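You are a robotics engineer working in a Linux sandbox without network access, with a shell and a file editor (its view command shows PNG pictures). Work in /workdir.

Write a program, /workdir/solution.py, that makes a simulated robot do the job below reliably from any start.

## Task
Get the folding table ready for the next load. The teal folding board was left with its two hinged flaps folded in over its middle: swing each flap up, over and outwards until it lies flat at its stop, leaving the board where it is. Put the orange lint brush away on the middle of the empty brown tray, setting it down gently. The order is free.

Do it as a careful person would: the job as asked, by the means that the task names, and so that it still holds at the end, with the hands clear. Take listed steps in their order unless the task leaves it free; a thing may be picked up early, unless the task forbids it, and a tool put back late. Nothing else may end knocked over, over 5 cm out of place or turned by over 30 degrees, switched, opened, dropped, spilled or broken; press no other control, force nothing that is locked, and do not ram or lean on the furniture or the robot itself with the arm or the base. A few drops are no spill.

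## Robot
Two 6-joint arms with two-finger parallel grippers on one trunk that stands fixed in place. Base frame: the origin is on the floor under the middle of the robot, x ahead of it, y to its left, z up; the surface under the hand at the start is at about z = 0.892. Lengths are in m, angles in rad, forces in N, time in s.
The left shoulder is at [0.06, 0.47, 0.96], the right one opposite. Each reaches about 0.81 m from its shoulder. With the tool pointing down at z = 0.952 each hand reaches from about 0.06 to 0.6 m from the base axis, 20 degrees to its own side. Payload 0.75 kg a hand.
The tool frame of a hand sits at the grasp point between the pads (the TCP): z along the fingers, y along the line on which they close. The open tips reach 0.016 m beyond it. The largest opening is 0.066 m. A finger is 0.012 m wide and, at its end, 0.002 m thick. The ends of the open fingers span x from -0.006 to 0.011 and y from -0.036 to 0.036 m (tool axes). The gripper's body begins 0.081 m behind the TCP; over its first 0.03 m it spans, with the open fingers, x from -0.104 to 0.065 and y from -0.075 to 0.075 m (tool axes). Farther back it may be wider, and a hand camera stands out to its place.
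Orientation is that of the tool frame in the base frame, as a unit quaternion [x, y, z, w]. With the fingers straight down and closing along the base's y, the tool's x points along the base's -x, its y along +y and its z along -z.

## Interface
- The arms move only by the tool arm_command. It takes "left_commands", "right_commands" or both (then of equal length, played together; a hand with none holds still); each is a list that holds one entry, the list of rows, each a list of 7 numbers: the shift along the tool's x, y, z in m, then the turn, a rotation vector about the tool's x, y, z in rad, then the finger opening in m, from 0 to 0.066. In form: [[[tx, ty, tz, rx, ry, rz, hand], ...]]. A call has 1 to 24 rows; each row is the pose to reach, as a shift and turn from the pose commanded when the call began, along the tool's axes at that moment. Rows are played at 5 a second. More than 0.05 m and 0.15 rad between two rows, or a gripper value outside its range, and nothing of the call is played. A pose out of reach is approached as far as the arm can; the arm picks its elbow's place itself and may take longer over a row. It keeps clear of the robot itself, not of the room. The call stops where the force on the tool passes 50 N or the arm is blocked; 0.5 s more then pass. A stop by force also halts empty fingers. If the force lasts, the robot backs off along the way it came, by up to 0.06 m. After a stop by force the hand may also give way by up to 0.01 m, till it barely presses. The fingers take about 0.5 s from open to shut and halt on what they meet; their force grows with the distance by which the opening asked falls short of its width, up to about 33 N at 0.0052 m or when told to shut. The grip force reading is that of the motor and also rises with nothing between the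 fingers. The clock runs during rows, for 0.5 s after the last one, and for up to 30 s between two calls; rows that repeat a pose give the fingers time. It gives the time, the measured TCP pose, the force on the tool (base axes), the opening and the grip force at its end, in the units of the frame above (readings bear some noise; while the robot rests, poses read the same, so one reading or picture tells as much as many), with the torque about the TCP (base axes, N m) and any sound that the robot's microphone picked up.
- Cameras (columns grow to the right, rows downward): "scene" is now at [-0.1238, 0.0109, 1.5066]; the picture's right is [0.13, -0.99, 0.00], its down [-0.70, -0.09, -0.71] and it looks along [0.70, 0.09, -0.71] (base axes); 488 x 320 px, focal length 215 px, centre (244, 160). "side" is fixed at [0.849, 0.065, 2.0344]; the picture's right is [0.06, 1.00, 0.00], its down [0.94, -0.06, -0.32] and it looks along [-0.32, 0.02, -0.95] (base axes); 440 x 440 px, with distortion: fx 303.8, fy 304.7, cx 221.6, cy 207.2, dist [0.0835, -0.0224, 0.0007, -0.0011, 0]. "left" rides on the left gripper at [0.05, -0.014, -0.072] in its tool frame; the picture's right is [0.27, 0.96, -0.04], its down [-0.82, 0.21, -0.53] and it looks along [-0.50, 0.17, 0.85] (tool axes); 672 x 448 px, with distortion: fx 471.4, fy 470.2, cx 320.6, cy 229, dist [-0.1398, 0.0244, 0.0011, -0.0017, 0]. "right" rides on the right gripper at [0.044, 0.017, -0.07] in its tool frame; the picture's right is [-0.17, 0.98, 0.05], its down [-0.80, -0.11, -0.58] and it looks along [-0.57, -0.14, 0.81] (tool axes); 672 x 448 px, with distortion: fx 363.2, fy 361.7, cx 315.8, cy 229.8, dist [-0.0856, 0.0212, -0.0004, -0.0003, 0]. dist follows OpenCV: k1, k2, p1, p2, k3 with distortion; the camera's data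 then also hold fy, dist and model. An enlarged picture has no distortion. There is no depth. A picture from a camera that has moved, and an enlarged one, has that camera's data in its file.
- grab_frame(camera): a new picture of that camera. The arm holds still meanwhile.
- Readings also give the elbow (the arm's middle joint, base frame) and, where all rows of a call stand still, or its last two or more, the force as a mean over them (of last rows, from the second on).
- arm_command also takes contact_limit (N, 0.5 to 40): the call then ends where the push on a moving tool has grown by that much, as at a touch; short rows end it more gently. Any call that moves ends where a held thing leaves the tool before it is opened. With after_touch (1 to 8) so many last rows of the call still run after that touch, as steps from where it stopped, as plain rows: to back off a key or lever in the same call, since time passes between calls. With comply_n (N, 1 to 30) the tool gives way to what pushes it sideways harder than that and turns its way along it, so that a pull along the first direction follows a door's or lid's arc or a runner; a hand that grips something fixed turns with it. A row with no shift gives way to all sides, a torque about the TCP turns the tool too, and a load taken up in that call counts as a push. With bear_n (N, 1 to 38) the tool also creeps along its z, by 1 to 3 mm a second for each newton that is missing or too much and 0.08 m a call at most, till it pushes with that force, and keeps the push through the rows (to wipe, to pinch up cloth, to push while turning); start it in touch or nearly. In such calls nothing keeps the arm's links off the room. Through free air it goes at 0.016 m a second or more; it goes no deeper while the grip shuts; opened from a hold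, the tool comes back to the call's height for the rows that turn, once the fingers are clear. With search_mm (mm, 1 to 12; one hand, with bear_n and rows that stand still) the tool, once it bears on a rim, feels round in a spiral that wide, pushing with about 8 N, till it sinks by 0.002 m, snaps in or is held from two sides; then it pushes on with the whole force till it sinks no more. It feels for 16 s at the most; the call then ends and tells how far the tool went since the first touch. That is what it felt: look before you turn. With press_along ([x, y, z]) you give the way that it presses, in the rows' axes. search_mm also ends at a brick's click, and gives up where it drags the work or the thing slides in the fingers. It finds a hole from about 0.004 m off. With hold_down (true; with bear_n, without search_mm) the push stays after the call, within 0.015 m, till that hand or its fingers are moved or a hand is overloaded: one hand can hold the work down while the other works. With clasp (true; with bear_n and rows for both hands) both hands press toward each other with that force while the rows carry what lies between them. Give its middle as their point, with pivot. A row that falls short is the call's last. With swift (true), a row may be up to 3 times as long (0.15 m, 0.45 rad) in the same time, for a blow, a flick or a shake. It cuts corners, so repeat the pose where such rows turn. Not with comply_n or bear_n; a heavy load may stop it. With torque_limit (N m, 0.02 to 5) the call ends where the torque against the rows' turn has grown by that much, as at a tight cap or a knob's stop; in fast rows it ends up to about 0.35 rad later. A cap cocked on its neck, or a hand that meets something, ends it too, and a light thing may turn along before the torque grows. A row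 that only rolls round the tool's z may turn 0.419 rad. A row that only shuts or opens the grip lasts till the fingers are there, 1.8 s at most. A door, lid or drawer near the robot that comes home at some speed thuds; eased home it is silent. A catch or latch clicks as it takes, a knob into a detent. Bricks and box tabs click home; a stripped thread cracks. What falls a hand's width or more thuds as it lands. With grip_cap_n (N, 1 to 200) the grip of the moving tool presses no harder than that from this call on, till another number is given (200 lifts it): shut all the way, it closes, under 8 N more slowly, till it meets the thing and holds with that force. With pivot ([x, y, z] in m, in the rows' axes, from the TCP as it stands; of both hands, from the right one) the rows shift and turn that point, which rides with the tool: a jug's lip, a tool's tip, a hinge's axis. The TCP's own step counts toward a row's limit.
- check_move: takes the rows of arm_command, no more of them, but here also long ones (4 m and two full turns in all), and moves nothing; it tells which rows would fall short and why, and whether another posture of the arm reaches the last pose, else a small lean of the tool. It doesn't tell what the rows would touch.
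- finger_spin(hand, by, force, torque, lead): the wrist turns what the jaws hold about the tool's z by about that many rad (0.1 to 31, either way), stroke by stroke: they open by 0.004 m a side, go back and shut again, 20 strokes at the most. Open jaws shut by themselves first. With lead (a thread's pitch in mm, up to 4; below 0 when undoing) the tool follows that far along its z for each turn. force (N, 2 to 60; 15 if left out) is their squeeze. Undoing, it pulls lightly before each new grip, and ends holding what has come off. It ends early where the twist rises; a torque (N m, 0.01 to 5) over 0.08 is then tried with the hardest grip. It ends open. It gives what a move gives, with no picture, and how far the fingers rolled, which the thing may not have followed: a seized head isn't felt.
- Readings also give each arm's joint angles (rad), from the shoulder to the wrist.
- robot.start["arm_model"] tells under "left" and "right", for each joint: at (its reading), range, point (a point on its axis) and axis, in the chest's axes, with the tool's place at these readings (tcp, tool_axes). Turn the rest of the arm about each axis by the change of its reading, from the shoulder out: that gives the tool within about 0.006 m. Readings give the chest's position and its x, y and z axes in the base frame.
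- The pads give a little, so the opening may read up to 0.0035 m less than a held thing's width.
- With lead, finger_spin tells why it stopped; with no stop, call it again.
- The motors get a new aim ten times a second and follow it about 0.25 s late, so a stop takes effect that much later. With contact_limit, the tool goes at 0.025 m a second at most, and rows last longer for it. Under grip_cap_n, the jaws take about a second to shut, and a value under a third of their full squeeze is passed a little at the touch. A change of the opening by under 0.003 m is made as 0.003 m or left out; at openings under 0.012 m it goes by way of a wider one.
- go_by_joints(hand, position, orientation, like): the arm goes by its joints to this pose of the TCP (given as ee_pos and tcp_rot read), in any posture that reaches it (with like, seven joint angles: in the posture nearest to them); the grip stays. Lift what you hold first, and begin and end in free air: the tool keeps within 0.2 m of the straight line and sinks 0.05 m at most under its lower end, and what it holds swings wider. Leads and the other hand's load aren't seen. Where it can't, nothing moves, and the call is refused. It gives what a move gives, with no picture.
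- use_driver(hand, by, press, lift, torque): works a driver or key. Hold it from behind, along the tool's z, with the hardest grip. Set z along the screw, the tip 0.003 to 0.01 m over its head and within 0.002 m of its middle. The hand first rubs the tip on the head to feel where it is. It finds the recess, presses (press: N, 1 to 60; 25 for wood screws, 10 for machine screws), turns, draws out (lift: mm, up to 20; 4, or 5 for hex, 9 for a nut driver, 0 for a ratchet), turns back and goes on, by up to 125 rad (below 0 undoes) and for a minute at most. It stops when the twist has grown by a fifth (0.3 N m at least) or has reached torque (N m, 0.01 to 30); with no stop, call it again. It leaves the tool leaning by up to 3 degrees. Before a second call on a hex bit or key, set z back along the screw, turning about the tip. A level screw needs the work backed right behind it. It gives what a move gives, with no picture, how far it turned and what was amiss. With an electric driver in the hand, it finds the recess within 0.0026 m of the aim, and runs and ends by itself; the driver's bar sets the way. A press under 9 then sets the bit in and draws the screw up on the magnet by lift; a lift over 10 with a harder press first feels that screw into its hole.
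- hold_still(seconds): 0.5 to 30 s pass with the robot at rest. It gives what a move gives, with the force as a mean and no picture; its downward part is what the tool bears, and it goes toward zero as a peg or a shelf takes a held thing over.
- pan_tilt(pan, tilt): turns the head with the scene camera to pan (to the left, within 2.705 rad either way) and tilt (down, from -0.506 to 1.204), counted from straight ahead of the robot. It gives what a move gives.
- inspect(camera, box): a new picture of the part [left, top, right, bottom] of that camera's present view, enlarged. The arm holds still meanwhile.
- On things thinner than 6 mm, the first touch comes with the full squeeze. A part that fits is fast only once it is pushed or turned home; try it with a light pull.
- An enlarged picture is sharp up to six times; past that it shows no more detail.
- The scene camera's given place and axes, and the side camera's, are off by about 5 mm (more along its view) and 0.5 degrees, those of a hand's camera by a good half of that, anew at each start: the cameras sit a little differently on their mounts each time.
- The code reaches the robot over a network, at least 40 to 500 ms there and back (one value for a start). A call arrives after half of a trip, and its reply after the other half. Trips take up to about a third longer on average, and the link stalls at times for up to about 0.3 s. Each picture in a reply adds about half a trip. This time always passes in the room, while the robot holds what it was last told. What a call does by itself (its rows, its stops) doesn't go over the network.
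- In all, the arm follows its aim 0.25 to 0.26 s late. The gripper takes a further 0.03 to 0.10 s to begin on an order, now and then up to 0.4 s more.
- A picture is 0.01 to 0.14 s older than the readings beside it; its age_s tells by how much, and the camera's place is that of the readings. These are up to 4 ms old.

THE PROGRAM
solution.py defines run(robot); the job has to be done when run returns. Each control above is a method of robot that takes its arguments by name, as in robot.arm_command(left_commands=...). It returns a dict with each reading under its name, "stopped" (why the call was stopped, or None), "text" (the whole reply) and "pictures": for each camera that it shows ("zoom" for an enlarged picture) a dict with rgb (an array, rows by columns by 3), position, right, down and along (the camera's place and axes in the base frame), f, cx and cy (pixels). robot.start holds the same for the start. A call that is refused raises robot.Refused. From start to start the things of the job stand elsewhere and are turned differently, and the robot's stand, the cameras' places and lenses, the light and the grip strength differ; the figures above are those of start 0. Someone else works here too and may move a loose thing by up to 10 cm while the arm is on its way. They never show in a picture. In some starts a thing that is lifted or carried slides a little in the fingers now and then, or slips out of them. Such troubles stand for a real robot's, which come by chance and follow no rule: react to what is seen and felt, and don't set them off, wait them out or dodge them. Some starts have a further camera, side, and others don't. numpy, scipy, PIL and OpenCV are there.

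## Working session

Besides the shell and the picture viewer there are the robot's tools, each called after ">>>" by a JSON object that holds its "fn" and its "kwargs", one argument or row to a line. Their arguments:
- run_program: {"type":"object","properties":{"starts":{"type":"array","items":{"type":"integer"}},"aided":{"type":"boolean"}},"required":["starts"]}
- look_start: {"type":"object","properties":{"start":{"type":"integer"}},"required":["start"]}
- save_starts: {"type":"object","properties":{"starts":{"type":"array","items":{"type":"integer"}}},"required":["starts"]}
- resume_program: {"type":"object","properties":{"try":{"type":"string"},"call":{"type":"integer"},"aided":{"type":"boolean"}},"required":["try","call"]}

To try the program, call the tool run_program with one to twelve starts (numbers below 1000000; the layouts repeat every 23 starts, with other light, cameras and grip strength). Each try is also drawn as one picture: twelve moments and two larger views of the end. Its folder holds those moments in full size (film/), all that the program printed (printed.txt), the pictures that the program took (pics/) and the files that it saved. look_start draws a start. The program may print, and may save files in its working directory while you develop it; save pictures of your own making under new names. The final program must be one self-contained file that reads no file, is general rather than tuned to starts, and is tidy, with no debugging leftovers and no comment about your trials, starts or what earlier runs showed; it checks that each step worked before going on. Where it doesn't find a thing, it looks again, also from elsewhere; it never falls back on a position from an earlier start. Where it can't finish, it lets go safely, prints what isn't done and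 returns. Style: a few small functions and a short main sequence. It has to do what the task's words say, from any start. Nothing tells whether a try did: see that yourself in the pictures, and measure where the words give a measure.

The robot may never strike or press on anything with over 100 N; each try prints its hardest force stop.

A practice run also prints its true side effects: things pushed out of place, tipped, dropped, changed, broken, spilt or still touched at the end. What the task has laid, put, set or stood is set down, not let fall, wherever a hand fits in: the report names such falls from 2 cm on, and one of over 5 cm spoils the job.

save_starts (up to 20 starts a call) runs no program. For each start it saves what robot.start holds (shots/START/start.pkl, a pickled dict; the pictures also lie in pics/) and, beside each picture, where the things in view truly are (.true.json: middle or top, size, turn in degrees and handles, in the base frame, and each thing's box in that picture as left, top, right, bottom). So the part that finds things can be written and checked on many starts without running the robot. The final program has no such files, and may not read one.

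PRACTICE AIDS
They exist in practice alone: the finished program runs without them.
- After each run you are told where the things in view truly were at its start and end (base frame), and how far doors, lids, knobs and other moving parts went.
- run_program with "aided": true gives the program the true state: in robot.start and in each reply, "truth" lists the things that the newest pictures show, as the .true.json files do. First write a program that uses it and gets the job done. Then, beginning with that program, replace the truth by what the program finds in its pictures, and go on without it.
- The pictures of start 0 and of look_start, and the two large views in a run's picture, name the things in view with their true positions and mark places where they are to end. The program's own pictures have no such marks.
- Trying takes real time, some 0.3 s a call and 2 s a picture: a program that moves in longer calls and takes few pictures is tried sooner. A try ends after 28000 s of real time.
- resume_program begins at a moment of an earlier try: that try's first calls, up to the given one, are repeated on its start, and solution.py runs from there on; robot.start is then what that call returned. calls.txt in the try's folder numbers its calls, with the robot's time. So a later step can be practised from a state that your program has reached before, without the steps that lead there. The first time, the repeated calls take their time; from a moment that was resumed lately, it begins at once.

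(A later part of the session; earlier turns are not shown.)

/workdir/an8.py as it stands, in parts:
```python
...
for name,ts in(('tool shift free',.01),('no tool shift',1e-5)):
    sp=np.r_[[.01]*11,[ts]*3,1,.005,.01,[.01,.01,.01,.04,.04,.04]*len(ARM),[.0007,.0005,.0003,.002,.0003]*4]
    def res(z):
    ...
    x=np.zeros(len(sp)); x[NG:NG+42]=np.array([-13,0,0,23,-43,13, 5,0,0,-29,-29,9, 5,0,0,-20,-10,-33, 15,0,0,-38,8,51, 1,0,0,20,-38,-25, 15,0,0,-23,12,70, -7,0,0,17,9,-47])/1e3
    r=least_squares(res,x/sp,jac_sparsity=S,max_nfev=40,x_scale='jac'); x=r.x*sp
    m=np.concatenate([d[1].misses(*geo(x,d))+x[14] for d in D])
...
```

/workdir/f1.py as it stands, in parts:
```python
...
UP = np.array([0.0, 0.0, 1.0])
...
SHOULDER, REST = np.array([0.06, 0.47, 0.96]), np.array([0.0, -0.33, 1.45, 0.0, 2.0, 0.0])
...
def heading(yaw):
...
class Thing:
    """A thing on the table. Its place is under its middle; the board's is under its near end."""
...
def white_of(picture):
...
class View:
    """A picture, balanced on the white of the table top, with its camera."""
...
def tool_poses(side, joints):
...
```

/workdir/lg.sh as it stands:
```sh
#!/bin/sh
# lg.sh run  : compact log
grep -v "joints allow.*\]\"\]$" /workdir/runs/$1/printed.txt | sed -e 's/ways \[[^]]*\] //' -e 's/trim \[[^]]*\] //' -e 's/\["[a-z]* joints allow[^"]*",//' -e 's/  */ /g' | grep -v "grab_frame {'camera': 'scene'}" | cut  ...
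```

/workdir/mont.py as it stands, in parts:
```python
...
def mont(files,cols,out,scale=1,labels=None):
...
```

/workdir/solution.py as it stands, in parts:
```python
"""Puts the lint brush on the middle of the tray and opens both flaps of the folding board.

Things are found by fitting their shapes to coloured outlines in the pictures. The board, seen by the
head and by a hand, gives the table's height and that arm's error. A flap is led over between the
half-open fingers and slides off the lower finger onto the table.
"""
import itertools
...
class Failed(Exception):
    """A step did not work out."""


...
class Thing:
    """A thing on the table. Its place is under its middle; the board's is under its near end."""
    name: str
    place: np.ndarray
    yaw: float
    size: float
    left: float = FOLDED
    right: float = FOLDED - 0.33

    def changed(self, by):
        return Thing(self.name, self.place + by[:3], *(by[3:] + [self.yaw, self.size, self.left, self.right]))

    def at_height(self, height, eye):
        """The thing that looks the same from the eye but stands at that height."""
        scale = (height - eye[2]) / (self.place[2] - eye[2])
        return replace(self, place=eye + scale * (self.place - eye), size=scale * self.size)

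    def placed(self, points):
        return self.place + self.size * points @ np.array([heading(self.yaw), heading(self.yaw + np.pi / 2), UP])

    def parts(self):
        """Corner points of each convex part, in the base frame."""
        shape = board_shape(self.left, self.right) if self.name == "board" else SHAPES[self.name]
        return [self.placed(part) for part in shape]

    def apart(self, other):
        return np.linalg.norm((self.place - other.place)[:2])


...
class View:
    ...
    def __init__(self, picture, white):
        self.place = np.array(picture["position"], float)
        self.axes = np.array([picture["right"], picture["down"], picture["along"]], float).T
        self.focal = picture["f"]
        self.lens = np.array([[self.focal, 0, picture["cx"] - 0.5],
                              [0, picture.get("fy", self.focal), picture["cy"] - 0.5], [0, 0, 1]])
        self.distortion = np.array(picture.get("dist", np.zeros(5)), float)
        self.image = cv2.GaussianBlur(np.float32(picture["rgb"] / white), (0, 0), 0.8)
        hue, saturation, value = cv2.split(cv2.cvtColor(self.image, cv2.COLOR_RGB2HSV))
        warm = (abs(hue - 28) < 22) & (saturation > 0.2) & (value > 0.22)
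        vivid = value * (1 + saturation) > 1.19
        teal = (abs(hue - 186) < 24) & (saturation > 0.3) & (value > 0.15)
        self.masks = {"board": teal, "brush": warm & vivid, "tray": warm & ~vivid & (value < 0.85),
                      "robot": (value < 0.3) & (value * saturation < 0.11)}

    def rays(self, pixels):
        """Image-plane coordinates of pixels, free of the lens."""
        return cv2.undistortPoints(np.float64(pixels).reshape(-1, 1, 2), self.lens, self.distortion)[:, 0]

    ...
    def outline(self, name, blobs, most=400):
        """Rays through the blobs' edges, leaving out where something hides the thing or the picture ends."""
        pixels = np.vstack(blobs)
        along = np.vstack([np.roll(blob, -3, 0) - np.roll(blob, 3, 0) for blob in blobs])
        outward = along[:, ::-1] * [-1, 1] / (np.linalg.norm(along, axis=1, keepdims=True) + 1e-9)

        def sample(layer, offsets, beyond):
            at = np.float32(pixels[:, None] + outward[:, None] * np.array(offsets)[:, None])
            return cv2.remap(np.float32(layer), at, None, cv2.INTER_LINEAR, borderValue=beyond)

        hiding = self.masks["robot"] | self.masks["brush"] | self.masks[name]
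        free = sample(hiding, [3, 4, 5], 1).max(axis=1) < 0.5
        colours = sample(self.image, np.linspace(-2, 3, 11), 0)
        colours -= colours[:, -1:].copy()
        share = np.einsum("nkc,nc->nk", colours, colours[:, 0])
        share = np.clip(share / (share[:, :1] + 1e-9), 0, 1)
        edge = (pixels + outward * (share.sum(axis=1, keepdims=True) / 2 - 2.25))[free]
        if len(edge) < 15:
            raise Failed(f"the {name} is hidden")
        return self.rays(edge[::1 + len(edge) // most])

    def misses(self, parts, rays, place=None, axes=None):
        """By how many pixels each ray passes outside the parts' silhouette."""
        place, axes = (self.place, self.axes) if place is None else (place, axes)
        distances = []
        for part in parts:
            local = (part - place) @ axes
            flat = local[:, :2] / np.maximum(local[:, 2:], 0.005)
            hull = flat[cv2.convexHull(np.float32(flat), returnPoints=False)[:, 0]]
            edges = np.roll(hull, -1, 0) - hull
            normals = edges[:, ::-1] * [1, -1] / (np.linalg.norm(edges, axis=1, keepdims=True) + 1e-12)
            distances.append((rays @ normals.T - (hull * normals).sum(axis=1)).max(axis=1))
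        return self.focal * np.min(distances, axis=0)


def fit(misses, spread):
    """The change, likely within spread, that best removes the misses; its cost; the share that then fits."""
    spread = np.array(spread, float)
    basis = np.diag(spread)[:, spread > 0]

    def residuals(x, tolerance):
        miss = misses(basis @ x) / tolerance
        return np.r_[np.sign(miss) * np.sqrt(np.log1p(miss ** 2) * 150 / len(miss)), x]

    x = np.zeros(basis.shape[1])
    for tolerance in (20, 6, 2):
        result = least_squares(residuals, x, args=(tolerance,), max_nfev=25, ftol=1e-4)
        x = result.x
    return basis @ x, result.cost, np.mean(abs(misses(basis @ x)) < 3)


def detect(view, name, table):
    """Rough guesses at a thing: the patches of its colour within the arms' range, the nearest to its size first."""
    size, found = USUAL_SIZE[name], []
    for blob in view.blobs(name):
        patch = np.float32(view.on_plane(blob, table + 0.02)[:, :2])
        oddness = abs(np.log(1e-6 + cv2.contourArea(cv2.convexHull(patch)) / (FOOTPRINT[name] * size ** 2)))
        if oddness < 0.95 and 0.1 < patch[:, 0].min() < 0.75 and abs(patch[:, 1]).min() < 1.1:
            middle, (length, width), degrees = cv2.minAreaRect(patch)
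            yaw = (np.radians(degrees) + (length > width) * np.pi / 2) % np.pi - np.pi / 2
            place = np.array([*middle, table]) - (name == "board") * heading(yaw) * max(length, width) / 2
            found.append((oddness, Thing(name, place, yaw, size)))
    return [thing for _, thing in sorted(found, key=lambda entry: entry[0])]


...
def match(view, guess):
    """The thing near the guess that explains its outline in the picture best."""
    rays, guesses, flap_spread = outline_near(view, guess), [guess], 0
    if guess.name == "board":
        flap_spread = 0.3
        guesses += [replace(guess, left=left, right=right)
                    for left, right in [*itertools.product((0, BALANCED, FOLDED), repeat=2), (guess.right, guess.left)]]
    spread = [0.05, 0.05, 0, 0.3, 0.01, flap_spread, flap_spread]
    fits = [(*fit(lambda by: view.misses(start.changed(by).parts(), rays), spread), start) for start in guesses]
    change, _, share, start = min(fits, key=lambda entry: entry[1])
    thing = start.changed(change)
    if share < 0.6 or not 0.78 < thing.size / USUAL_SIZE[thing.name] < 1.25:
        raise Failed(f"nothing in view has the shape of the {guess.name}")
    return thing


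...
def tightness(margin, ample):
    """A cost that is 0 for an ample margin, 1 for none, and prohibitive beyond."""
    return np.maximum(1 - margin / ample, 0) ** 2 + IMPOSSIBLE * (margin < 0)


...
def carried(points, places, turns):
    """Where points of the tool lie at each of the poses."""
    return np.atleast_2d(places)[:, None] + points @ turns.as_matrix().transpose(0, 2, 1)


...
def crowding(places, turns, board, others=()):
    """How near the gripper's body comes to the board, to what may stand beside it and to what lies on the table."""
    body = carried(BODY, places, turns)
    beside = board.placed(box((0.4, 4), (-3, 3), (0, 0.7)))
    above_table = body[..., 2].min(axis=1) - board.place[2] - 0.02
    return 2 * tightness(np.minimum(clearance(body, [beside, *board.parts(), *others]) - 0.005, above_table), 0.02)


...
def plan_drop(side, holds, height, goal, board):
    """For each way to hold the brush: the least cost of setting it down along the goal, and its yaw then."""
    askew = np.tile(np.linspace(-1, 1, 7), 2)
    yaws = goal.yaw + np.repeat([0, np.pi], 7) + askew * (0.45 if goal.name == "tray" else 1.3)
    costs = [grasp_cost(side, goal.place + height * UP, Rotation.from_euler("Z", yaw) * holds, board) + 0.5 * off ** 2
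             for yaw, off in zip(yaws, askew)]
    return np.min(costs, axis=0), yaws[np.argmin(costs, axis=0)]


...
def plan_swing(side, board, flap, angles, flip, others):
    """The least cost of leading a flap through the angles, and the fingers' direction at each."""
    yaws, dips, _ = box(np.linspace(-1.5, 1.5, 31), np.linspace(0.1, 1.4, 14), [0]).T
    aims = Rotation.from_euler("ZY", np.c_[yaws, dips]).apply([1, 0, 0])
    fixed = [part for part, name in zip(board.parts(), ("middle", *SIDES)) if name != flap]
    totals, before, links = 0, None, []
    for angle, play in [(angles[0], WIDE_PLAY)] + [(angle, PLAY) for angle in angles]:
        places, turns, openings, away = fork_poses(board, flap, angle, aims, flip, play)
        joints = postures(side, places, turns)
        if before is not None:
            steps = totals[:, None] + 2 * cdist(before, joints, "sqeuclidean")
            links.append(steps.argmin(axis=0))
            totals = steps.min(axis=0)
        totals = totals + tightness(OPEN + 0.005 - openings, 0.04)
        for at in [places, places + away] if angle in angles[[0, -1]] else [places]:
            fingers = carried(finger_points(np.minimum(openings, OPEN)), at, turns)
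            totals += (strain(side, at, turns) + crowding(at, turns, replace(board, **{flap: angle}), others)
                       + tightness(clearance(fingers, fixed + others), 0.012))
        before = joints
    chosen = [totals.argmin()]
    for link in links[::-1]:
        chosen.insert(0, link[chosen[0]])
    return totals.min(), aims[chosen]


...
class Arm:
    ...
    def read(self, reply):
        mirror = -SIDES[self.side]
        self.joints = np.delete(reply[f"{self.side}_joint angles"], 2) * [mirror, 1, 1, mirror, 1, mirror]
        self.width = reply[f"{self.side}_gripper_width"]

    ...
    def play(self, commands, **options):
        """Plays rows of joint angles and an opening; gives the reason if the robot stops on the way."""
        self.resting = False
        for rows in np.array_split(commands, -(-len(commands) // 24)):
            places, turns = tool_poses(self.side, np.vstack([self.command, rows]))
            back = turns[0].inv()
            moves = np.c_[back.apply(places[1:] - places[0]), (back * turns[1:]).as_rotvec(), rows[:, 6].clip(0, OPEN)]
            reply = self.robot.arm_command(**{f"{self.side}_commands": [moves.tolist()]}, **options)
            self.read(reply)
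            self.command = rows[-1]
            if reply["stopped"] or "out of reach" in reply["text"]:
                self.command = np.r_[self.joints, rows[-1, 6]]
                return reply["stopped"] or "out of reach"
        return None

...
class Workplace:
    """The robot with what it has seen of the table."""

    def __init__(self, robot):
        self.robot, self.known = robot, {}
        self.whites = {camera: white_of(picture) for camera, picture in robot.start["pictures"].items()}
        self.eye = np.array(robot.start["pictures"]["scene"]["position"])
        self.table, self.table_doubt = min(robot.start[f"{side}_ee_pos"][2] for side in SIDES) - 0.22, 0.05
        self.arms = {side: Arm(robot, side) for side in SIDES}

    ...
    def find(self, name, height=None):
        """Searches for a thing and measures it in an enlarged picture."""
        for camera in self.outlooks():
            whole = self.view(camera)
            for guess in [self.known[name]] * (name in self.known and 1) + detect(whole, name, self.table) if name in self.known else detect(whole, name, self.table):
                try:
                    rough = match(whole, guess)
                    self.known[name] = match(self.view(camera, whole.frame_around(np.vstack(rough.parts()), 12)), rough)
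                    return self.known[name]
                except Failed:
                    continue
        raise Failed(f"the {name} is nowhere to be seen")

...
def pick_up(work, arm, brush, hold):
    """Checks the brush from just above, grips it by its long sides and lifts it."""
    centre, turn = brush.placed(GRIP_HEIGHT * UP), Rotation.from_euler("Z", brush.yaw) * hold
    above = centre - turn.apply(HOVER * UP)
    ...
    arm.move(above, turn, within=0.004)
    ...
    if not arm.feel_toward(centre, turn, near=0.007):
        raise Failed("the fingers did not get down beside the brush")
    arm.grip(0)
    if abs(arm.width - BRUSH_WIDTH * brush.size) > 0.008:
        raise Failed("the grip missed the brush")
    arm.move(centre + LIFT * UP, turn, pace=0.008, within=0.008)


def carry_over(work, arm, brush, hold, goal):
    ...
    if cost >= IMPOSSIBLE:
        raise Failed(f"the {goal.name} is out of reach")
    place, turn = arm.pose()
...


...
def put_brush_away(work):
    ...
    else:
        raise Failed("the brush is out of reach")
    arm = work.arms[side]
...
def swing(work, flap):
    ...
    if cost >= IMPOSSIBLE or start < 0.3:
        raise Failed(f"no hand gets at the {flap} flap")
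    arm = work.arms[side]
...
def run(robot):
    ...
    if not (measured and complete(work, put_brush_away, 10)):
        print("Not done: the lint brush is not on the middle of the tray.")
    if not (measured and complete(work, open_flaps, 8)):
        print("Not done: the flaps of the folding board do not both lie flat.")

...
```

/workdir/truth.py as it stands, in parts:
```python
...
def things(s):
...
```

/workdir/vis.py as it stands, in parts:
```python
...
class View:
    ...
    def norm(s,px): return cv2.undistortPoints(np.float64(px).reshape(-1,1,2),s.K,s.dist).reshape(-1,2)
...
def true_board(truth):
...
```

View /workdir/v/a.png

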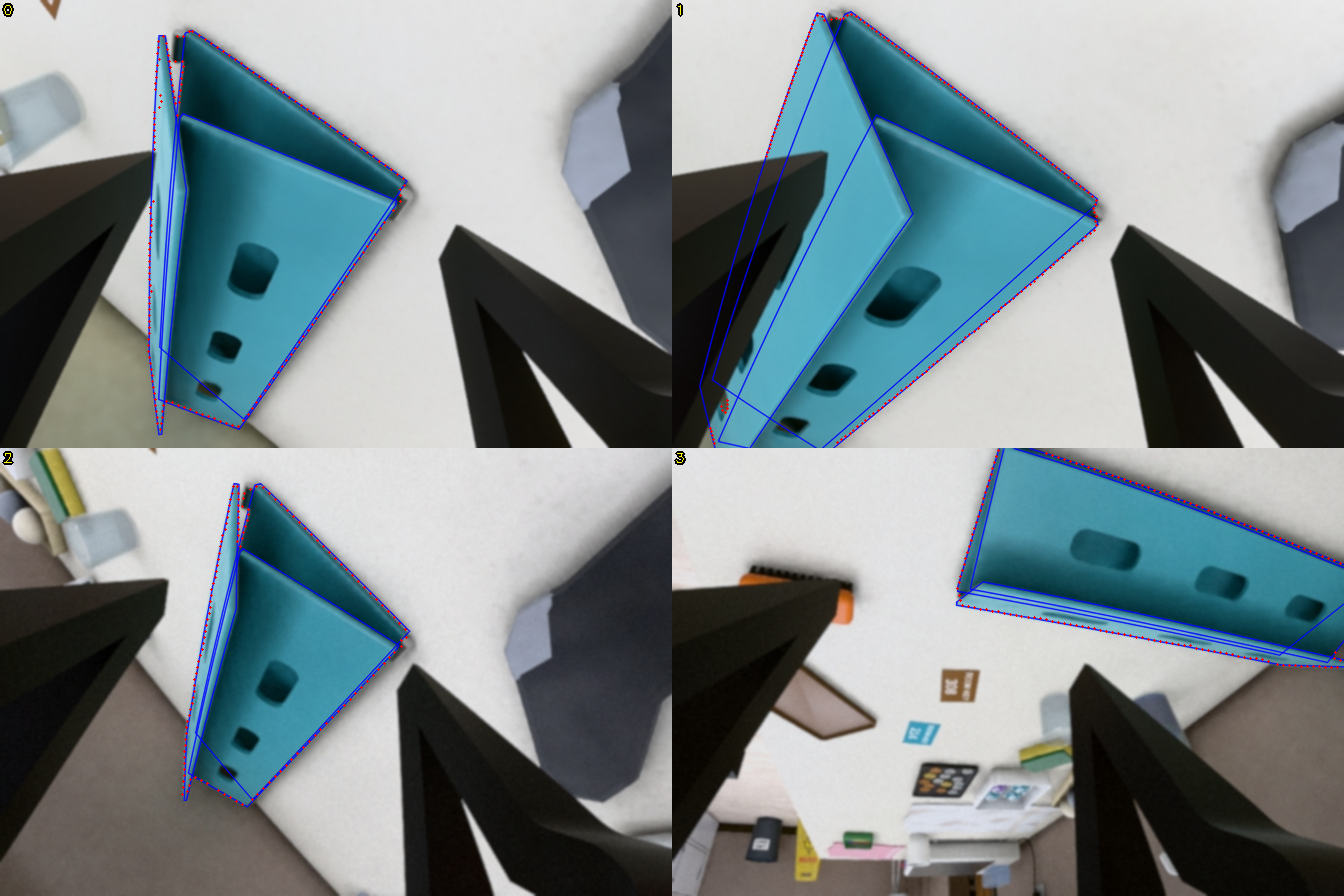

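```bash
cd /workdir && python3 - <<'E'
from f1 import *; import pickle; from vis import true_board; from truth import things; from mont import mont
ims=[]
for s in range(20):
    st=pickle.load(open(f'shots/{s}/start.pkl','rb')); b=Thing('board',*true_board(things(s))); cam='side' if 'side' in st['pictures'] else 'scene'
    pic=st['pictures'][cam]; v=View(pic,white_of(pic))
    U,V=np.meshgrid(np.linspace(.2,-.2,200),np.linspace(.38,-.38,380),indexing='ij'); P=b.place+U[...,None]*heading(b.yaw)+V[...,None]*heading(b.yaw+np.pi/2)
    px=cv2.projectPoints(((P-v.place)@v.axes).reshape(-1,3),np.zeros(3),np.zeros(3),v.lens,v.distortion)[0].reshape(200,380,2)
    im=cv2.remap(pic['rgb'][:,:,::-1].copy(),np.float32(px),None,cv2.INTER_CUBIC); w=int(1.23*b.size*500); cv2.rectangle(im,(190-w,-5),(190+w,100),(0,0,255),1); ims.append(im)
mont(ims,4,'v/a.png',1)
E
```

```text
(no output)
```

View /workdir/v/a.png

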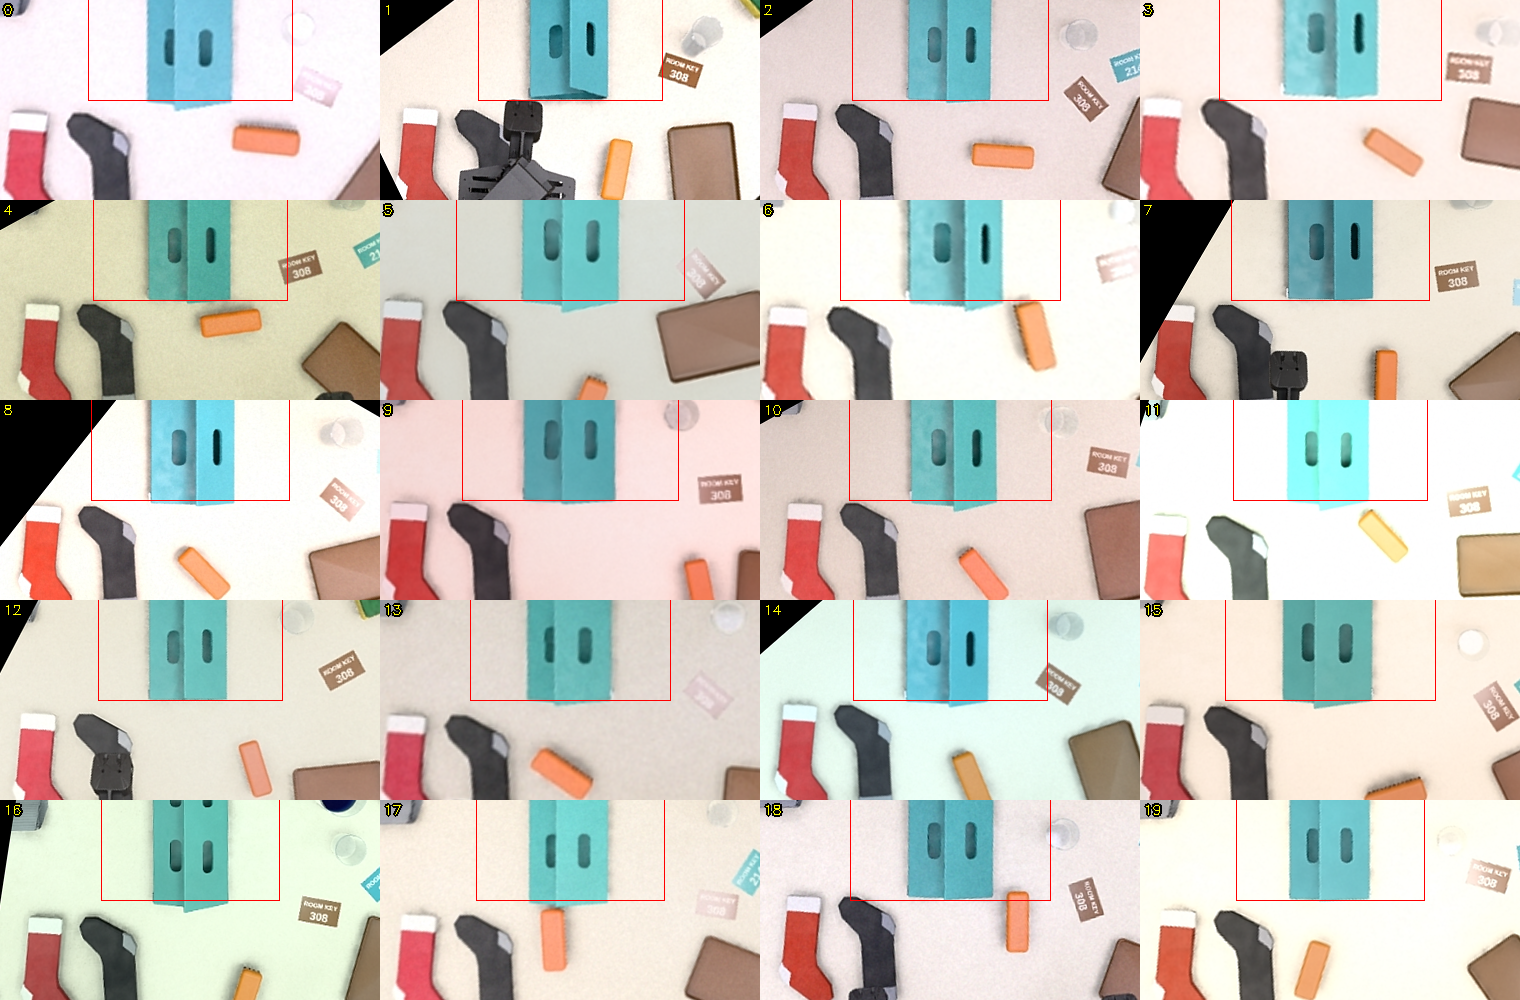

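```bash
cd /workdir && for s in 1 3; do python3 - <<E
import pickle,numpy as np
from vis import true_board
L=pickle.load(open('runs/005_start$s/log.pkl','rb')); n=0; prev=None
for k,kw,r in L[1:]:
    if k in('follow','match'): continue
    n+=1
    if 'thud' in r['text']: print(n,'thud')
    T=[(t['now'],t['pivot'][:2]) for t in r.get('truth',[]) if 'flap' in t['name']]
    if T and T!=prev: print(n,k,T); prev=T
E
done; ./lg.sh 005_start3 | tail -52 | grep -v "match\|inspect\|grab\|slip"
```

```text
1 go_by_joints [(140.8, [0.817, 0.03]), (160.0, [0.811, 0.18])]
181 arm_command [(126.1, [0.817, 0.03]), (160.0, [0.811, 0.18])]
182 arm_command [(99.6, [0.817, 0.03]), (160.0, [0.811, 0.18])]
183 arm_command [(99.1, [0.817, 0.03]), (160.0, [0.811, 0.18])]
185 arm_command [(98.7, [0.817, 0.03]), (160.0, [0.811, 0.18])]
201 arm_command [(84.9, [0.817, 0.03]), (160.0, [0.811, 0.18])]
202 arm_command [(45.6, [0.817, 0.03]), (160.0, [0.811, 0.18])]
203 arm_command [(16.9, [0.817, 0.031]), (160.0, [0.811, 0.181])]
204 arm_command [(13.3, [0.817, 0.031]), (160.0, [0.812, 0.181])]
205 arm_command [(13.1, [0.818, 0.031]), (160.0, [0.812, 0.181])]
208 arm_command [(12.5, [0.818, 0.031]), (160.0, [0.812, 0.181])]
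209 thud
209 arm_command [(-0.0, [0.818, 0.031]), (160.0, [0.812, 0.181])]
223 arm_command [(-0.0, [0.818, 0.034]), (141.0, [0.814, 0.184])]
224 arm_command [(-0.0, [0.818, 0.035]), (97.3, [0.815, 0.185])]
225 arm_command [(-0.0, [0.818, 0.035]), (58.8, [0.815, 0.185])]
226 arm_command [(-0.0, [0.819, 0.034]), (30.0, [0.815, 0.184])]
227 arm_command [(-0.0, [0.824, 0.027]), (10.3, [0.818, 0.177])]
228 arm_command [(-0.0, [0.825, 0.027]), (11.7, [0.818, 0.177])]
229 thud
229 arm_command [(-0.0, [0.825, 0.027]), (-0.0, [0.819, 0.177])]
1 go_by_joints [(140.8, [0.8, -0.511]), (160.0, [0.814, -0.33])]
85 arm_command [(124.9, [0.8, -0.511]), (160.0, [0.814, -0.33])]
86 arm_command [(93.0, [0.8, -0.511]), (160.0, [0.814, -0.33])]
87 arm_command [(55.5, [0.8, -0.511]), (160.0, [0.814, -0.33])]
88 arm_command [(22.8, [0.8, -0.508]), (160.0, [0.816, -0.327])]
89 arm_command [(8.4, [0.804, -0.504]), (160.0, [0.821, -0.323])]
90 arm_command [(8.3, [0.804, -0.504]), (160.0, [0.821, -0.323])]
91 arm_command [(8.4, [0.804, -0.504]), (160.0, [0.821, -0.323])]
93 arm_command [(8.3, [0.804, -0.504]), (160.0, [0.821, -0.323])]
94 arm_command [(-0.0, [0.803, -0.503]), (160.0, [0.821, -0.322])]
106 arm_command [(-0.0, [0.805, -0.504]), (135.8, [0.822, -0.323])]
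107 arm_command [(-0.0, [0.805, -0.504]), (95.4, [0.822, -0.323])]
108 arm_command [(-0.0, [0.805, -0.504]), (58.1, [0.822, -0.323])]
109 arm_command [(-0.0, [0.805, -0.506]), (27.4, [0.821, -0.326])]
110 arm_command [(-0.0, [0.815, -0.518]), (10.5, [0.827, -0.337])]
112 thud
112 arm_command [(-0.0, [0.815, -0.518]), (-0.0, [0.826, -0.337])]
PLAN swing right right 1 [140. 94.] 0.06
PLAN swing right right -1 [140. 94.] 0.08
 [79] t=118.1 r to [ 0.409 -0.408 1.098] err mm [-1.4 -0.9 1.2] w 0.0660 F [-0.5, -0.9, 7.4] 
ALIGN right shift mm [-5.6 -4.2 -5.8] turn deg [-3.98 0.61 1.86] table 0.9129 cost 5.1 share 0.99
 [81] t=122.6 r to [ 0.509 -0.368 1.083] err mm [ 0.1 2.2 -2.3] w 0.0660 F [-14.6, -8.4, -8.6] 
ALIGN right shift mm [-6.4 -0.4 -4.8] turn deg [-4.13 -0.11 1.36] table 0.9129 cost 2.3 share 1.00
 [83] t=125.2 r to [ 0.526 -0.382 1.03 ] err mm [ 1.7 -1. 1.6] w 0.0468 F [0.7, 1.2, 6.7] 
 [84] t=127.6 r to [ 0.542 -0.408 1.009] err mm [-0.1 0.5 -1.2] w 0.0468 F [2.0, 1.0, 6.3] 
 [85] t=130.1 r to [ 0.535 -0.438 1.039] err mm [-0.4 0.7 -3. ] w 0.0260 F [16.9, 3.8, 4.5] 
 [86] t=133.2 r to [ 0.529 -0.501 1.055] err mm [ 0.2 -0.6 0.8] w 0.0170 F [16.0, -0.3, 2.8] 
 [87] t=135.9 r to [ 0.527 -0.562 1.03 ] err mm [-1.2 -1. 0. ] w 0.0264 F [-15.0, 6.9, -6.0] 
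 [88] t=139.4 r to [ 0.528 -0.599 0.977] err mm [-0.3 -1.5 1.8] w 0.0400 F [0.4, -2.2, 6.1] 
 [89] t=142.3 r to [ 0.538 -0.608 0.947] err mm [-1.7 -8.2 7.6] w 0.0561 F [-21.7, 2.7, 6.8] 
 [90] t=143.8 r to [ 0.538 -0.608 0.947] err mm [-1.1 -7.8 8.3] w 0.0567 F [-20.6, -7.0, 19.3] 
 [91] t=145.3 r to [ 0.538 -0.608 0.947] err mm [-1. -7.7 7.9] w 0.0558 F [-14.8, -11.6, 21.8] 
 [92] t=146.9 r to [ 0.538 -0.608 0.947] err mm [-1.5 -8.3 7.8] w 0.0552 F [-17.9, -6.4, 18.3] 
 [93] t=148.4 r to [ 0.538 -0.608 0.947] err mm [-1.5 -8.3 7.8] w 0.0552 F [-15.7, -8.8, 20.3] 
 [94] t=151.5 r to [ 0.506 -0.614 0.947] err mm [5.3 7.8 7. ] w 0.0536 F [19.5, -8.8, 7.6] 
 [96] t=156.0 r to [ 0.409 -0.575 1.058] err mm [ -2.8 1.4 -15.6] w 0.0657 F [9.7, -8.1, 2.1] 
PLAN swing left right 1 [160. 0.] 7.50
PLAN swing left right -1 [160. 0.] 2.64
PLAN swing left right 1 [160. 94.] 0.35
PLAN swing left right -1 [160. 94.] 0.35
 [100] t=170.1 r to [ 0.414 -0.396 1.098] err mm [-1.7 -0.4 1.7] w 0.0657 F [0.1, -1.5, 7.4] 
ALIGN right shift mm [-3.9 -3.1 -9.1] turn deg [-4. 0.49 1.76] table 0.9129 cost 60.8 share 0.87
 [102] t=175.3 r to [ 0.49 -0.452 1.029] err mm [ 0.2 -2.8 -2.4] w 0.0657 F [1.0, -0.6, 6.6] 
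ALIGN right shift mm [ -6.9 7.3 -13.9] turn deg [-3.21 0.92 3.69] table 0.9129 cost 18.2 share 0.98
 [104] t=177.6 r to [ 0.515 -0.434 0.984] err mm [-1. 0.7 -0.4] w 0.0496 F [-0.1, -1.8, 4.8] 
 [105] t=180.3 r to [ 0.546 -0.407 0.973] err mm [ 0.4 1.9 -0.9] w 0.0496 F [-12.9, -0.2, -0.4] 
 [106] t=185.0 r to [ 0.545 -0.374 1.029] err mm [ 1.2 -1.4 -1. ] w 0.0226 F [-15.7, -0.8, -6.0] 
 [107] t=188.9 r to [ 0.552 -0.291 1.053] err mm [-2.8 1.1 1.3] w 0.0229 F [-12.7, -4.2, -4.0] 
 [108] t=191.7 r to [ 0.56 -0.231 1.027] err mm [0. 2.2 0.1] w 0.0329 F [-16.9, -10.4, -7.2] 
 [109] t=194.4 r to [ 0.565 -0.192 0.977] err mm [-0. 1.8 0.5] w 0.0415 F [-11.2, -7.5, 0.3] 
 [110] t=197.7 r to [ 0.577 -0.187 0.947] err mm [-0.5 1.3 -0.5] w 0.0577 F [-18.4, -12.2, -3.0] 
 [111] t=198.6 r to [ 0.577 -0.187 0.947] err mm [-0.5 1.3 -0.5] w 0.0580 F [-16.2, -8.7, -2.1] 
 [112] t=201.7 arm_command None 'heard: thud']
 [112] t=201.7 r to [ 0.547 -0.174 0.947] err mm [ 2.3 -6.7 -1.5] w 0.0573 F [16.7, 13.8, -3.1] 
 [114] t=205.8 r to [ 0.464 -0.214 1.094] err mm [ 0. 0.6 -0.1] w 0.0660 F [13.2, 13.4, 5.4] 
```

```bash
cd /workdir && cat > an9.py <<'E'
from f1 import *; import pickle,glob,sys
np.set_printoptions(precision=1,suppress=True,linewidth=220)
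R=[]
for fn in sorted(sum([glob.glob(f'runs/{a}_*/log.pkl') for a in sys.argv[1:]],[])):
    prev={}
    for k,kw,r in pickle.load(open(fn,'rb')):
        if k=='go_by_joints': prev[kw['hand']]=dict(joints=REST,command=np.r_[REST,0])
        if k=='follow':
            p=prev[kw['side']]; prev[kw['side']]=kw
            if kw['stopped']: continue
            q=kw['joints']; P,T=tool_poses(kw['side'],np.vstack([q,q+np.eye(6)*1e-5])); c=P-T.apply(UP*.1); g=-(c[1:,2]-c[0,2])/1e-5
            R.append((fn[5:-8]+kw['side'][0],q-p['joints'],kw['ways'],kw['command'][:6]-q,g,kw['goal']-q))
for j in range(6):
    for sg in(1,-1):
        S=[r for r in R if r[1][j]*sg>.02 and r[2][j]==sg]; y=np.array([r[3][j] for r in S])*1e3; A=np.array([[1,r[4][j]] for r in S]); c=least_squares(lambda c:A@c-y,[0,0],loss='soft_l1').x; e=y-A@c
        ids=sorted({r[0] for r in S}); print(j,sg,len(S),'fit',c,'mean %.1f'%y.mean(),'sd %.1f'%e.std(),'err sd %.1f'%(np.std([r[5][j] for r in S])*1e3),'by arm',np.array([np.median([x for x,r in zip(e,S) if r[0]==i]) for i in ids]))
E
python3 an9.py 005 006
```

```text
0 1 105 fit [2.8 0. ] mean 2.4 sd 3.1 err sd 4.5 by arm [ 0.7 -0.5 -0.6  0.4  0.9  1.2  0.1  0.5  0.  -0.8  1.2]
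0 -1 95 fit [-3.2  0. ] mean -3.1 sd 2.3 err sd 3.2 by arm [-0.3  0.6  1.1  1.5 -0.7  0.6  0.1 -0.3 -1.1 -1.  -1.1]
1 1 129 fit [  7.3 -22.7] mean -4.7 sd 5.5 err sd 6.3 by arm [-0.5 -5.8  1.9  1.  -1.7  3.6 -3.1  0.3  1.  -2.2  2.7]
1 -1 103 fit [ -3.8 -79.4] mean -37.3 sd 10.9 err sd 11.4 by arm [-1.1 -3.2  7.7  0.4 -1.5 -3.9 -0.7  1.8  1.8 -2.7  0.9]
2 1 142 fit [ 3.  -5.9] mean 0.5 sd 6.8 err sd 10.1 by arm [ 1.8 -1.8 -2.2  1.5  0.3 -1.9 -1.3  2.  -0.9  4.7 -0.5]
2 -1 97 fit [ -1.  -43.3] mean -15.1 sd 8.9 err sd 10.8 by arm [  0.4  -3.4   1.   -3.2   3.8   4.6   0.5  -0.   -1.8   6.1 -10.8]
3 1 85 fit [  4.1 -87.7] mean 5.5 sd 6.0 err sd 8.3 by arm [-0.3  0.6  0.9 -2.2  0.9 -2.2  0.7  2.6 -1.6 -0.1  1.2]
3 -1 85 fit [ -3. -77.] mean -3.3 sd 6.4 err sd 7.5 by arm [-1.4 11.7  1.7 -1.7 -2.1 -1.8 -0.4 -1.   1.1  1.1  0.8]
4 1 86 fit [2.3 3.8] mean 2.8 sd 6.0 err sd 8.4 by arm [-1.6 -5.5  4.3  0.7 -1.8 -7.9  1.3 -0.8 -0.2 -2.3  3.5]
4 -1 131 fit [ -4.5 -45.5] mean -5.7 sd 4.4 err sd 6.6 by arm [-1.5  1.   0.6 -1.2 -0.6  3.1  2.9 -0.1 -0.8 -2.8 -0.7]
5 1 105 fit [3.8 0. ] mean 3.2 sd 5.9 err sd 6.4 by arm [ -1.4 -11.4   1.1   0.1   2.5  -1.    2.1  -0.7   3.4  -2.3   1. ]
5 -1 100 fit [-4.6  0. ] mean -4.4 sd 5.5 err sd 7.6 by arm [-0.3 -5.6  2.6  1.6 -2.   0.4 -1.3 -1.6 -0.9 -0.4 -1.8]
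```

```bash
cd /workdir && sed -e "s/for name,ts in.*/for name,ts in(('fixed hinge',1e-5),):/" -e "s/sp=np.r_\[\[.01\]\*11,\[ts\]\*3,1,.005,.01,/sp=np.r_[[.01]*5,.002,1e-5,.01,.002,.002,.01,[ts]*3,1e-3,1e-6,1e-6,/" -e "s/\[.01,.01,.01,.04/[.01,.005,.005,.04/" -e "s/max_nfev=40/max_nfev=80/" an8.py > an8b.py && python3 an8b.py
cat > main.py <<'E'
"""Puts the lint brush on the middle of the tray and opens both flaps of the folding board.

Things are found by fitting their shapes to coloured outlines in the pictures. The board, seen by the
head and by both hands, gives the table's height and the errors of the joints and cameras. A flap is
led over between the half-open fingers and slides off the lower finger onto the table.
"""
import itertools
from dataclasses import dataclass, replace

import cv2
import numpy as np
from scipy.optimize import least_squares
from scipy.spatial import ConvexHull
from scipy.spatial.distance import cdist
from scipy.spatial.transform import Rotation

UP = np.array([0.0, 0.0, 1.0])
SIDES = {"left": 1, "right": -1}

# The arm (m, rad). Joints: waist, shoulder, elbow, forearm roll, wrist bend, tool roll.
SHOULDER, REST = np.array([0.06, 0.47, 0.96]), np.array([0.0, -0.33, 1.45, 0.0, 2.0, 0.0])
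UPPER_ARM, FOREARM, HAND, CRANK = 0.3059, 0.3, 0.1998, 0.196
JOINT_LOW, JOINT_HIGH = np.array([[-2.0, -1.7, 0.52, -2.6, 0.28, -2.9], [2.0, 1.19, 2.9, 2.6, 2.1, 2.9]])
# Likely errors: of each camera's place, then of the head camera's direction or of the arm's joint readings.
ARM_DOUBT = [0.0, 0.0, 0.0, 0.01, 0.005, 0.005, 0.035, 0.035, 0.045]
DOUBTS = {"scene": [0.006] * 3 + [0.01] * 3, "left": ARM_DOUBT, "right": ARM_DOUBT}

# The gripper, in tool axes (m).
OPEN, TIP = 0.066, 0.016
FINGER = np.array([[x, y, TIP] for x in (-0.003, 0.0067) for y in (0.033, 0.035)]
                  + [[x, y, -0.03] for x in (-0.0175, 0.0165) for y in (0.0365, 0.0536)])
BODY = np.array([[x, y, z] for x in (-0.022, 0.022) for y in np.linspace(-0.075, 0.075, 7) for z in (-0.081, -0.11)]
                + [[x, y, z] for x, z in ((-0.104, -0.081), (-0.06, -0.081), (-0.11, -0.13), (0.065, -0.06),
                                          (0.065, -0.11), (-0.04, -0.2), (0.04, -0.2)) for y in (-0.035, 0, 0.035)])

# The board, in units of the distance between its hinges.
BOARD_LENGTH, HINGE_HEIGHT, FLAP_WIDTH, FLAP_OFFSET, PLATE = 3.05, 0.067, 0.726, 0.04, 0.022
# Flap angles (rad) count from flat and open; at BALANCED a flap's weight is over its hinge.
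FLAT, BALANCED, FOLDED = np.radians([5.0, 97.0, 160.0])

# The brush and the tray, in units of their lengths.
BRUSH_WIDTH, BRISTLES, GRIP_HEIGHT, BRUSH_HEIGHT = 0.367, 0.11, 0.205, 0.3
TRAY_WIDTH, TRAY_FLOOR, TRAY_HEIGHT = 0.65, 0.02, 0.07

# Handling (m): the way in along the fingers, the height of a carry, and how near the middle the brush must end.
HOVER, LIFT, CENTRED = 0.06, 0.035, 0.012
# How far the fingers reach past a flap's edge, and the room they leave it while leading it and while going on.
OVERLAP, PLAY, WIDE_PLAY = 0.022, 0.014, 0.026
IMPOSSIBLE = 1000.0


class Failed(Exception):
    """A step did not work out."""


# ---------------------------------------------------------------- shapes

def heading(yaw):
    return np.array([np.cos(yaw), np.sin(yaw), 0.0])


def grid(*values):
    return np.array(list(itertools.product(*values)), float)


def rounded_box(width, bottom, top, radius):
    signs = grid(*[(-1, 1)] * 3)
    core = signs * (np.array([1, width, top - bottom]) / 2 - radius) + UP * (top + bottom) / 2
    bulge = grid(*[(0, 1)] * 3)[1:]
    bulge *= radius / np.linalg.norm(bulge, axis=1, keepdims=True)
    return (core[:, None] + signs[:, None] * bulge).reshape(-1, 3)


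def board_shape(left, right):
    plate = grid((0, BOARD_LENGTH), (0.021, FLAP_WIDTH), (-PLATE / 2, PLATE / 2)) - FLAP_OFFSET * UP
    flaps = [(Rotation.from_rotvec([angle, 0, 0]).apply(plate) + [0, 0.5, HINGE_HEIGHT]) * [1, sign, 1]
             for sign, angle in ((1, left), (-1, right))]
    return [grid((0, BOARD_LENGTH), (-0.475, 0.475), (0.0, 0.033))] + flaps


SHAPES = {"brush": [rounded_box(BRUSH_WIDTH, BRISTLES, BRUSH_HEIGHT, 0.06)],
          "tray": [rounded_box(TRAY_WIDTH, 0.0, TRAY_HEIGHT, 0.02)]}
USUAL_SIZE = {"board": 0.165, "brush": 0.12, "tray": 0.2}
FOOTPRINT = {"board": 4.5, "brush": 0.5, "tray": 0.68}


@dataclass(frozen=True)
class Thing:
    """A thing on the table. Its place is under its middle; the board's is under its near end."""
    name: str
    place: np.ndarray
    yaw: float
    size: float
    left: float = FOLDED
    right: float = FOLDED - 0.33

    def changed(self, by):
        return Thing(self.name, self.place + by[:3], *(by[3:] + [self.yaw, self.size, self.left, self.right]))

    def at_height(self, height, eye):
        """The thing that looks the same from the eye but stands at that height."""
        scale = (height - eye[2]) / (self.place[2] - eye[2])
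        return replace(self, place=eye + scale * (self.place - eye), size=scale * self.size)

    def placed(self, points):
        return self.place + self.size * points @ np.array([heading(self.yaw), heading(self.yaw + np.pi / 2), UP])

    def parts(self):
        """Corner points of each convex part, in the base frame."""
        shape = board_shape(self.left, self.right) if self.name == "board" else SHAPES[self.name]
        return [self.placed(part) for part in shape]

    def apart(self, other):
        return np.linalg.norm((self.place - other.place)[:2])


def shoulder(side):
    return SHOULDER * [1, SIDES[side], 1]


def tool_poses(side, joints):
    waist, lift, elbow, *wrist = np.atleast_2d(joints).T[:6]
    upper_arm, forearm = (Rotation.from_euler("ZY", np.c_[waist, lift + bend]) for bend in (CRANK, elbow))
    turns = forearm * Rotation.from_euler("ZYZ", np.transpose(wrist))
    links = upper_arm.apply(UPPER_ARM * UP) + forearm.apply(FOREARM * UP) + turns.apply(HAND * UP)
    return shoulder(side) + links, turns


def postures(side, places, turns):
    x, y, z = np.atleast_2d(places - turns.apply(HAND * UP) - shoulder(side)).T
    stretch = (x * x + y * y + z * z - UPPER_ARM ** 2 - FOREARM ** 2) / (2 * UPPER_ARM * FOREARM)
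    waist, bend = np.arctan2(y, x), np.arccos(np.clip(stretch, -1, 1))
    lean = np.arctan2(np.hypot(x, y), z) - np.arctan2(FOREARM * np.sin(bend), UPPER_ARM + FOREARM * np.cos(bend))
    wrist = Rotation.from_euler("ZY", np.c_[waist, lean + bend]).inv() * turns
    return np.c_[waist, lean - CRANK, bend + CRANK, wrist.as_euler("ZYZ")]


# ---------------------------------------------------------------- seeing

def white_of(picture):
    paleness = picture["rgb"].min(axis=2)
    return np.median(picture["rgb"][paleness >= np.percentile(paleness, 85)], axis=0)


class View:
    """A picture, balanced on the white of the table top, with its camera and, for a hand's, the arm's joints."""

    def __init__(self, camera, picture, white, joints):
        self.camera, self.joints, self.focal = camera, joints, picture["f"]
        self.given = np.array(picture["position"]), np.array([picture["right"], picture["down"], picture["along"]]).T
        self.place, self.axes = self.given
        self.lens = np.array([[self.focal, 0, picture["cx"] - 0.5],
                              [0, picture.get("fy", self.focal), picture["cy"] - 0.5], [0, 0, 1]])
        self.distortion = np.array(picture.get("dist", np.zeros(5)), float)
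        self.image = cv2.GaussianBlur(np.float32(picture["rgb"] / white), (0, 0), 0.8)
        hue, saturation, value = cv2.split(cv2.cvtColor(self.image, cv2.COLOR_RGB2HSV))
        warm = (abs(hue - 28) < 22) & (saturation > 0.2) & (value > 0.22)
        vivid = value * (1 + saturation) > 1.19
        teal = (abs(hue - 186) < 24) & (saturation > 0.3) & (value > 0.15)
        near_teal = cv2.dilate(np.uint8(teal), np.ones((3, 3), np.uint8)) > 0
        self.masks = {"board": teal, "brush": warm & vivid, "tray": warm & ~vivid & (value < 0.85),
                      "robot": (value < 0.3) & (value * saturation < 0.11),
                      "litter": (self.image.min(axis=2) < 0.7) & ~near_teal}

    def correct(self, error):
        """Puts the camera where it really is, given its errors as listed in DOUBTS."""
        place, axes = self.given
        if self.camera == "scene":
            self.place, turn = place + error[:3], Rotation.from_rotvec(error[3:])
        else:
            (read, real), turns = tool_poses(self.camera, [self.joints, self.joints + error[3:]])
            turn = turns[1] * turns[0].inv()
            self.place = real + turn.apply(place - read) + turns[1].apply(error[:3])
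        self.axes = turn.as_matrix() @ axes
        return self

    def pixels(self, points):
        local = (points - self.place) @ self.axes @ self.lens.T
        return local[..., :2] / local[..., 2:]

    def rays(self, pixels):
        """Image-plane coordinates of pixels, free of the lens."""
        return cv2.undistortPoints(np.float64(pixels).reshape(-1, 1, 2), self.lens, self.distortion)[:, 0]

    def on_plane(self, pixels, height):
        ways = np.c_[self.rays(pixels), np.ones(len(pixels))] @ self.axes.T
        return self.place + ways * (height - self.place[2]) / np.minimum(ways[:, 2:], -0.05)

    def frame_around(self, thing):
        pixels = self.pixels(np.vstack(thing.parts()))
        corners = np.clip([pixels.min(axis=0) - 12, pixels.max(axis=0) + 12], 0, self.image.shape[1::-1])
        return corners.astype(int).ravel().tolist()

    def litter(self, points):
        """For rows of points: 1 where the picture shows anything but bare table or the board, else 0."""
        return cv2.remap(np.float32(self.masks["litter"]), np.float32(self.pixels(points)), None, cv2.INTER_LINEAR)

    def blobs(self, name):
        mask = cv2.morphologyEx(np.uint8(self.masks[name]), cv2.MORPH_OPEN, np.ones((3, 3), np.uint8))
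        contours = cv2.findContours(mask, cv2.RETR_EXTERNAL, cv2.CHAIN_APPROX_NONE)[0]
        return [contour[:, 0] for contour in contours if len(contour) >= 20]

    def outline(self, name, blobs, most=400):
        """Rays through the blobs' edges, leaving out where something hides the thing or the picture ends."""
        if not blobs:
            raise Failed(f"the {name} is not where it was expected")
        pixels = np.vstack(blobs)
        along = np.vstack([np.roll(blob, -3, 0) - np.roll(blob, 3, 0) for blob in blobs])
        outward = along[:, ::-1] * [-1, 1] / (np.linalg.norm(along, axis=1, keepdims=True) + 1e-9)

        def sample(layer, offsets, beyond):
            at = np.float32(pixels[:, None] + outward[:, None] * np.array(offsets)[:, None])
            return cv2.remap(np.float32(layer), at, None, cv2.INTER_LINEAR, borderValue=beyond)

        free = sample(self.masks["robot"] | self.masks["brush"] | self.masks[name], [3, 4, 5], 1).max(axis=1) < 0.5
        colours = sample(self.image, np.linspace(-2, 3, 11), 0)
        contrast = np.einsum("nkc,nc->nk", colours - colours[:, -1:], colours[:, 0] - colours[:, -1])
        inside = np.clip(contrast / (contrast[:, :1] + 1e-9), 0, 1).sum(axis=1, keepdims=True)
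        edge = (pixels + outward * (inside / 2 - 2.25))[free]
        if len(edge) < 15:
            raise Failed(f"the {name} is hidden")
        return self.rays(edge[::1 + len(edge) // most])

    def misses(self, parts, rays):
        """By how many pixels each ray passes outside the parts' silhouette."""
        distances = []
        for part in parts:
            local = (part - self.place) @ self.axes
            flat = local[:, :2] / np.maximum(local[:, 2:], 0.005)
            hull = flat[cv2.convexHull(np.float32(flat), returnPoints=False)[:, 0]]
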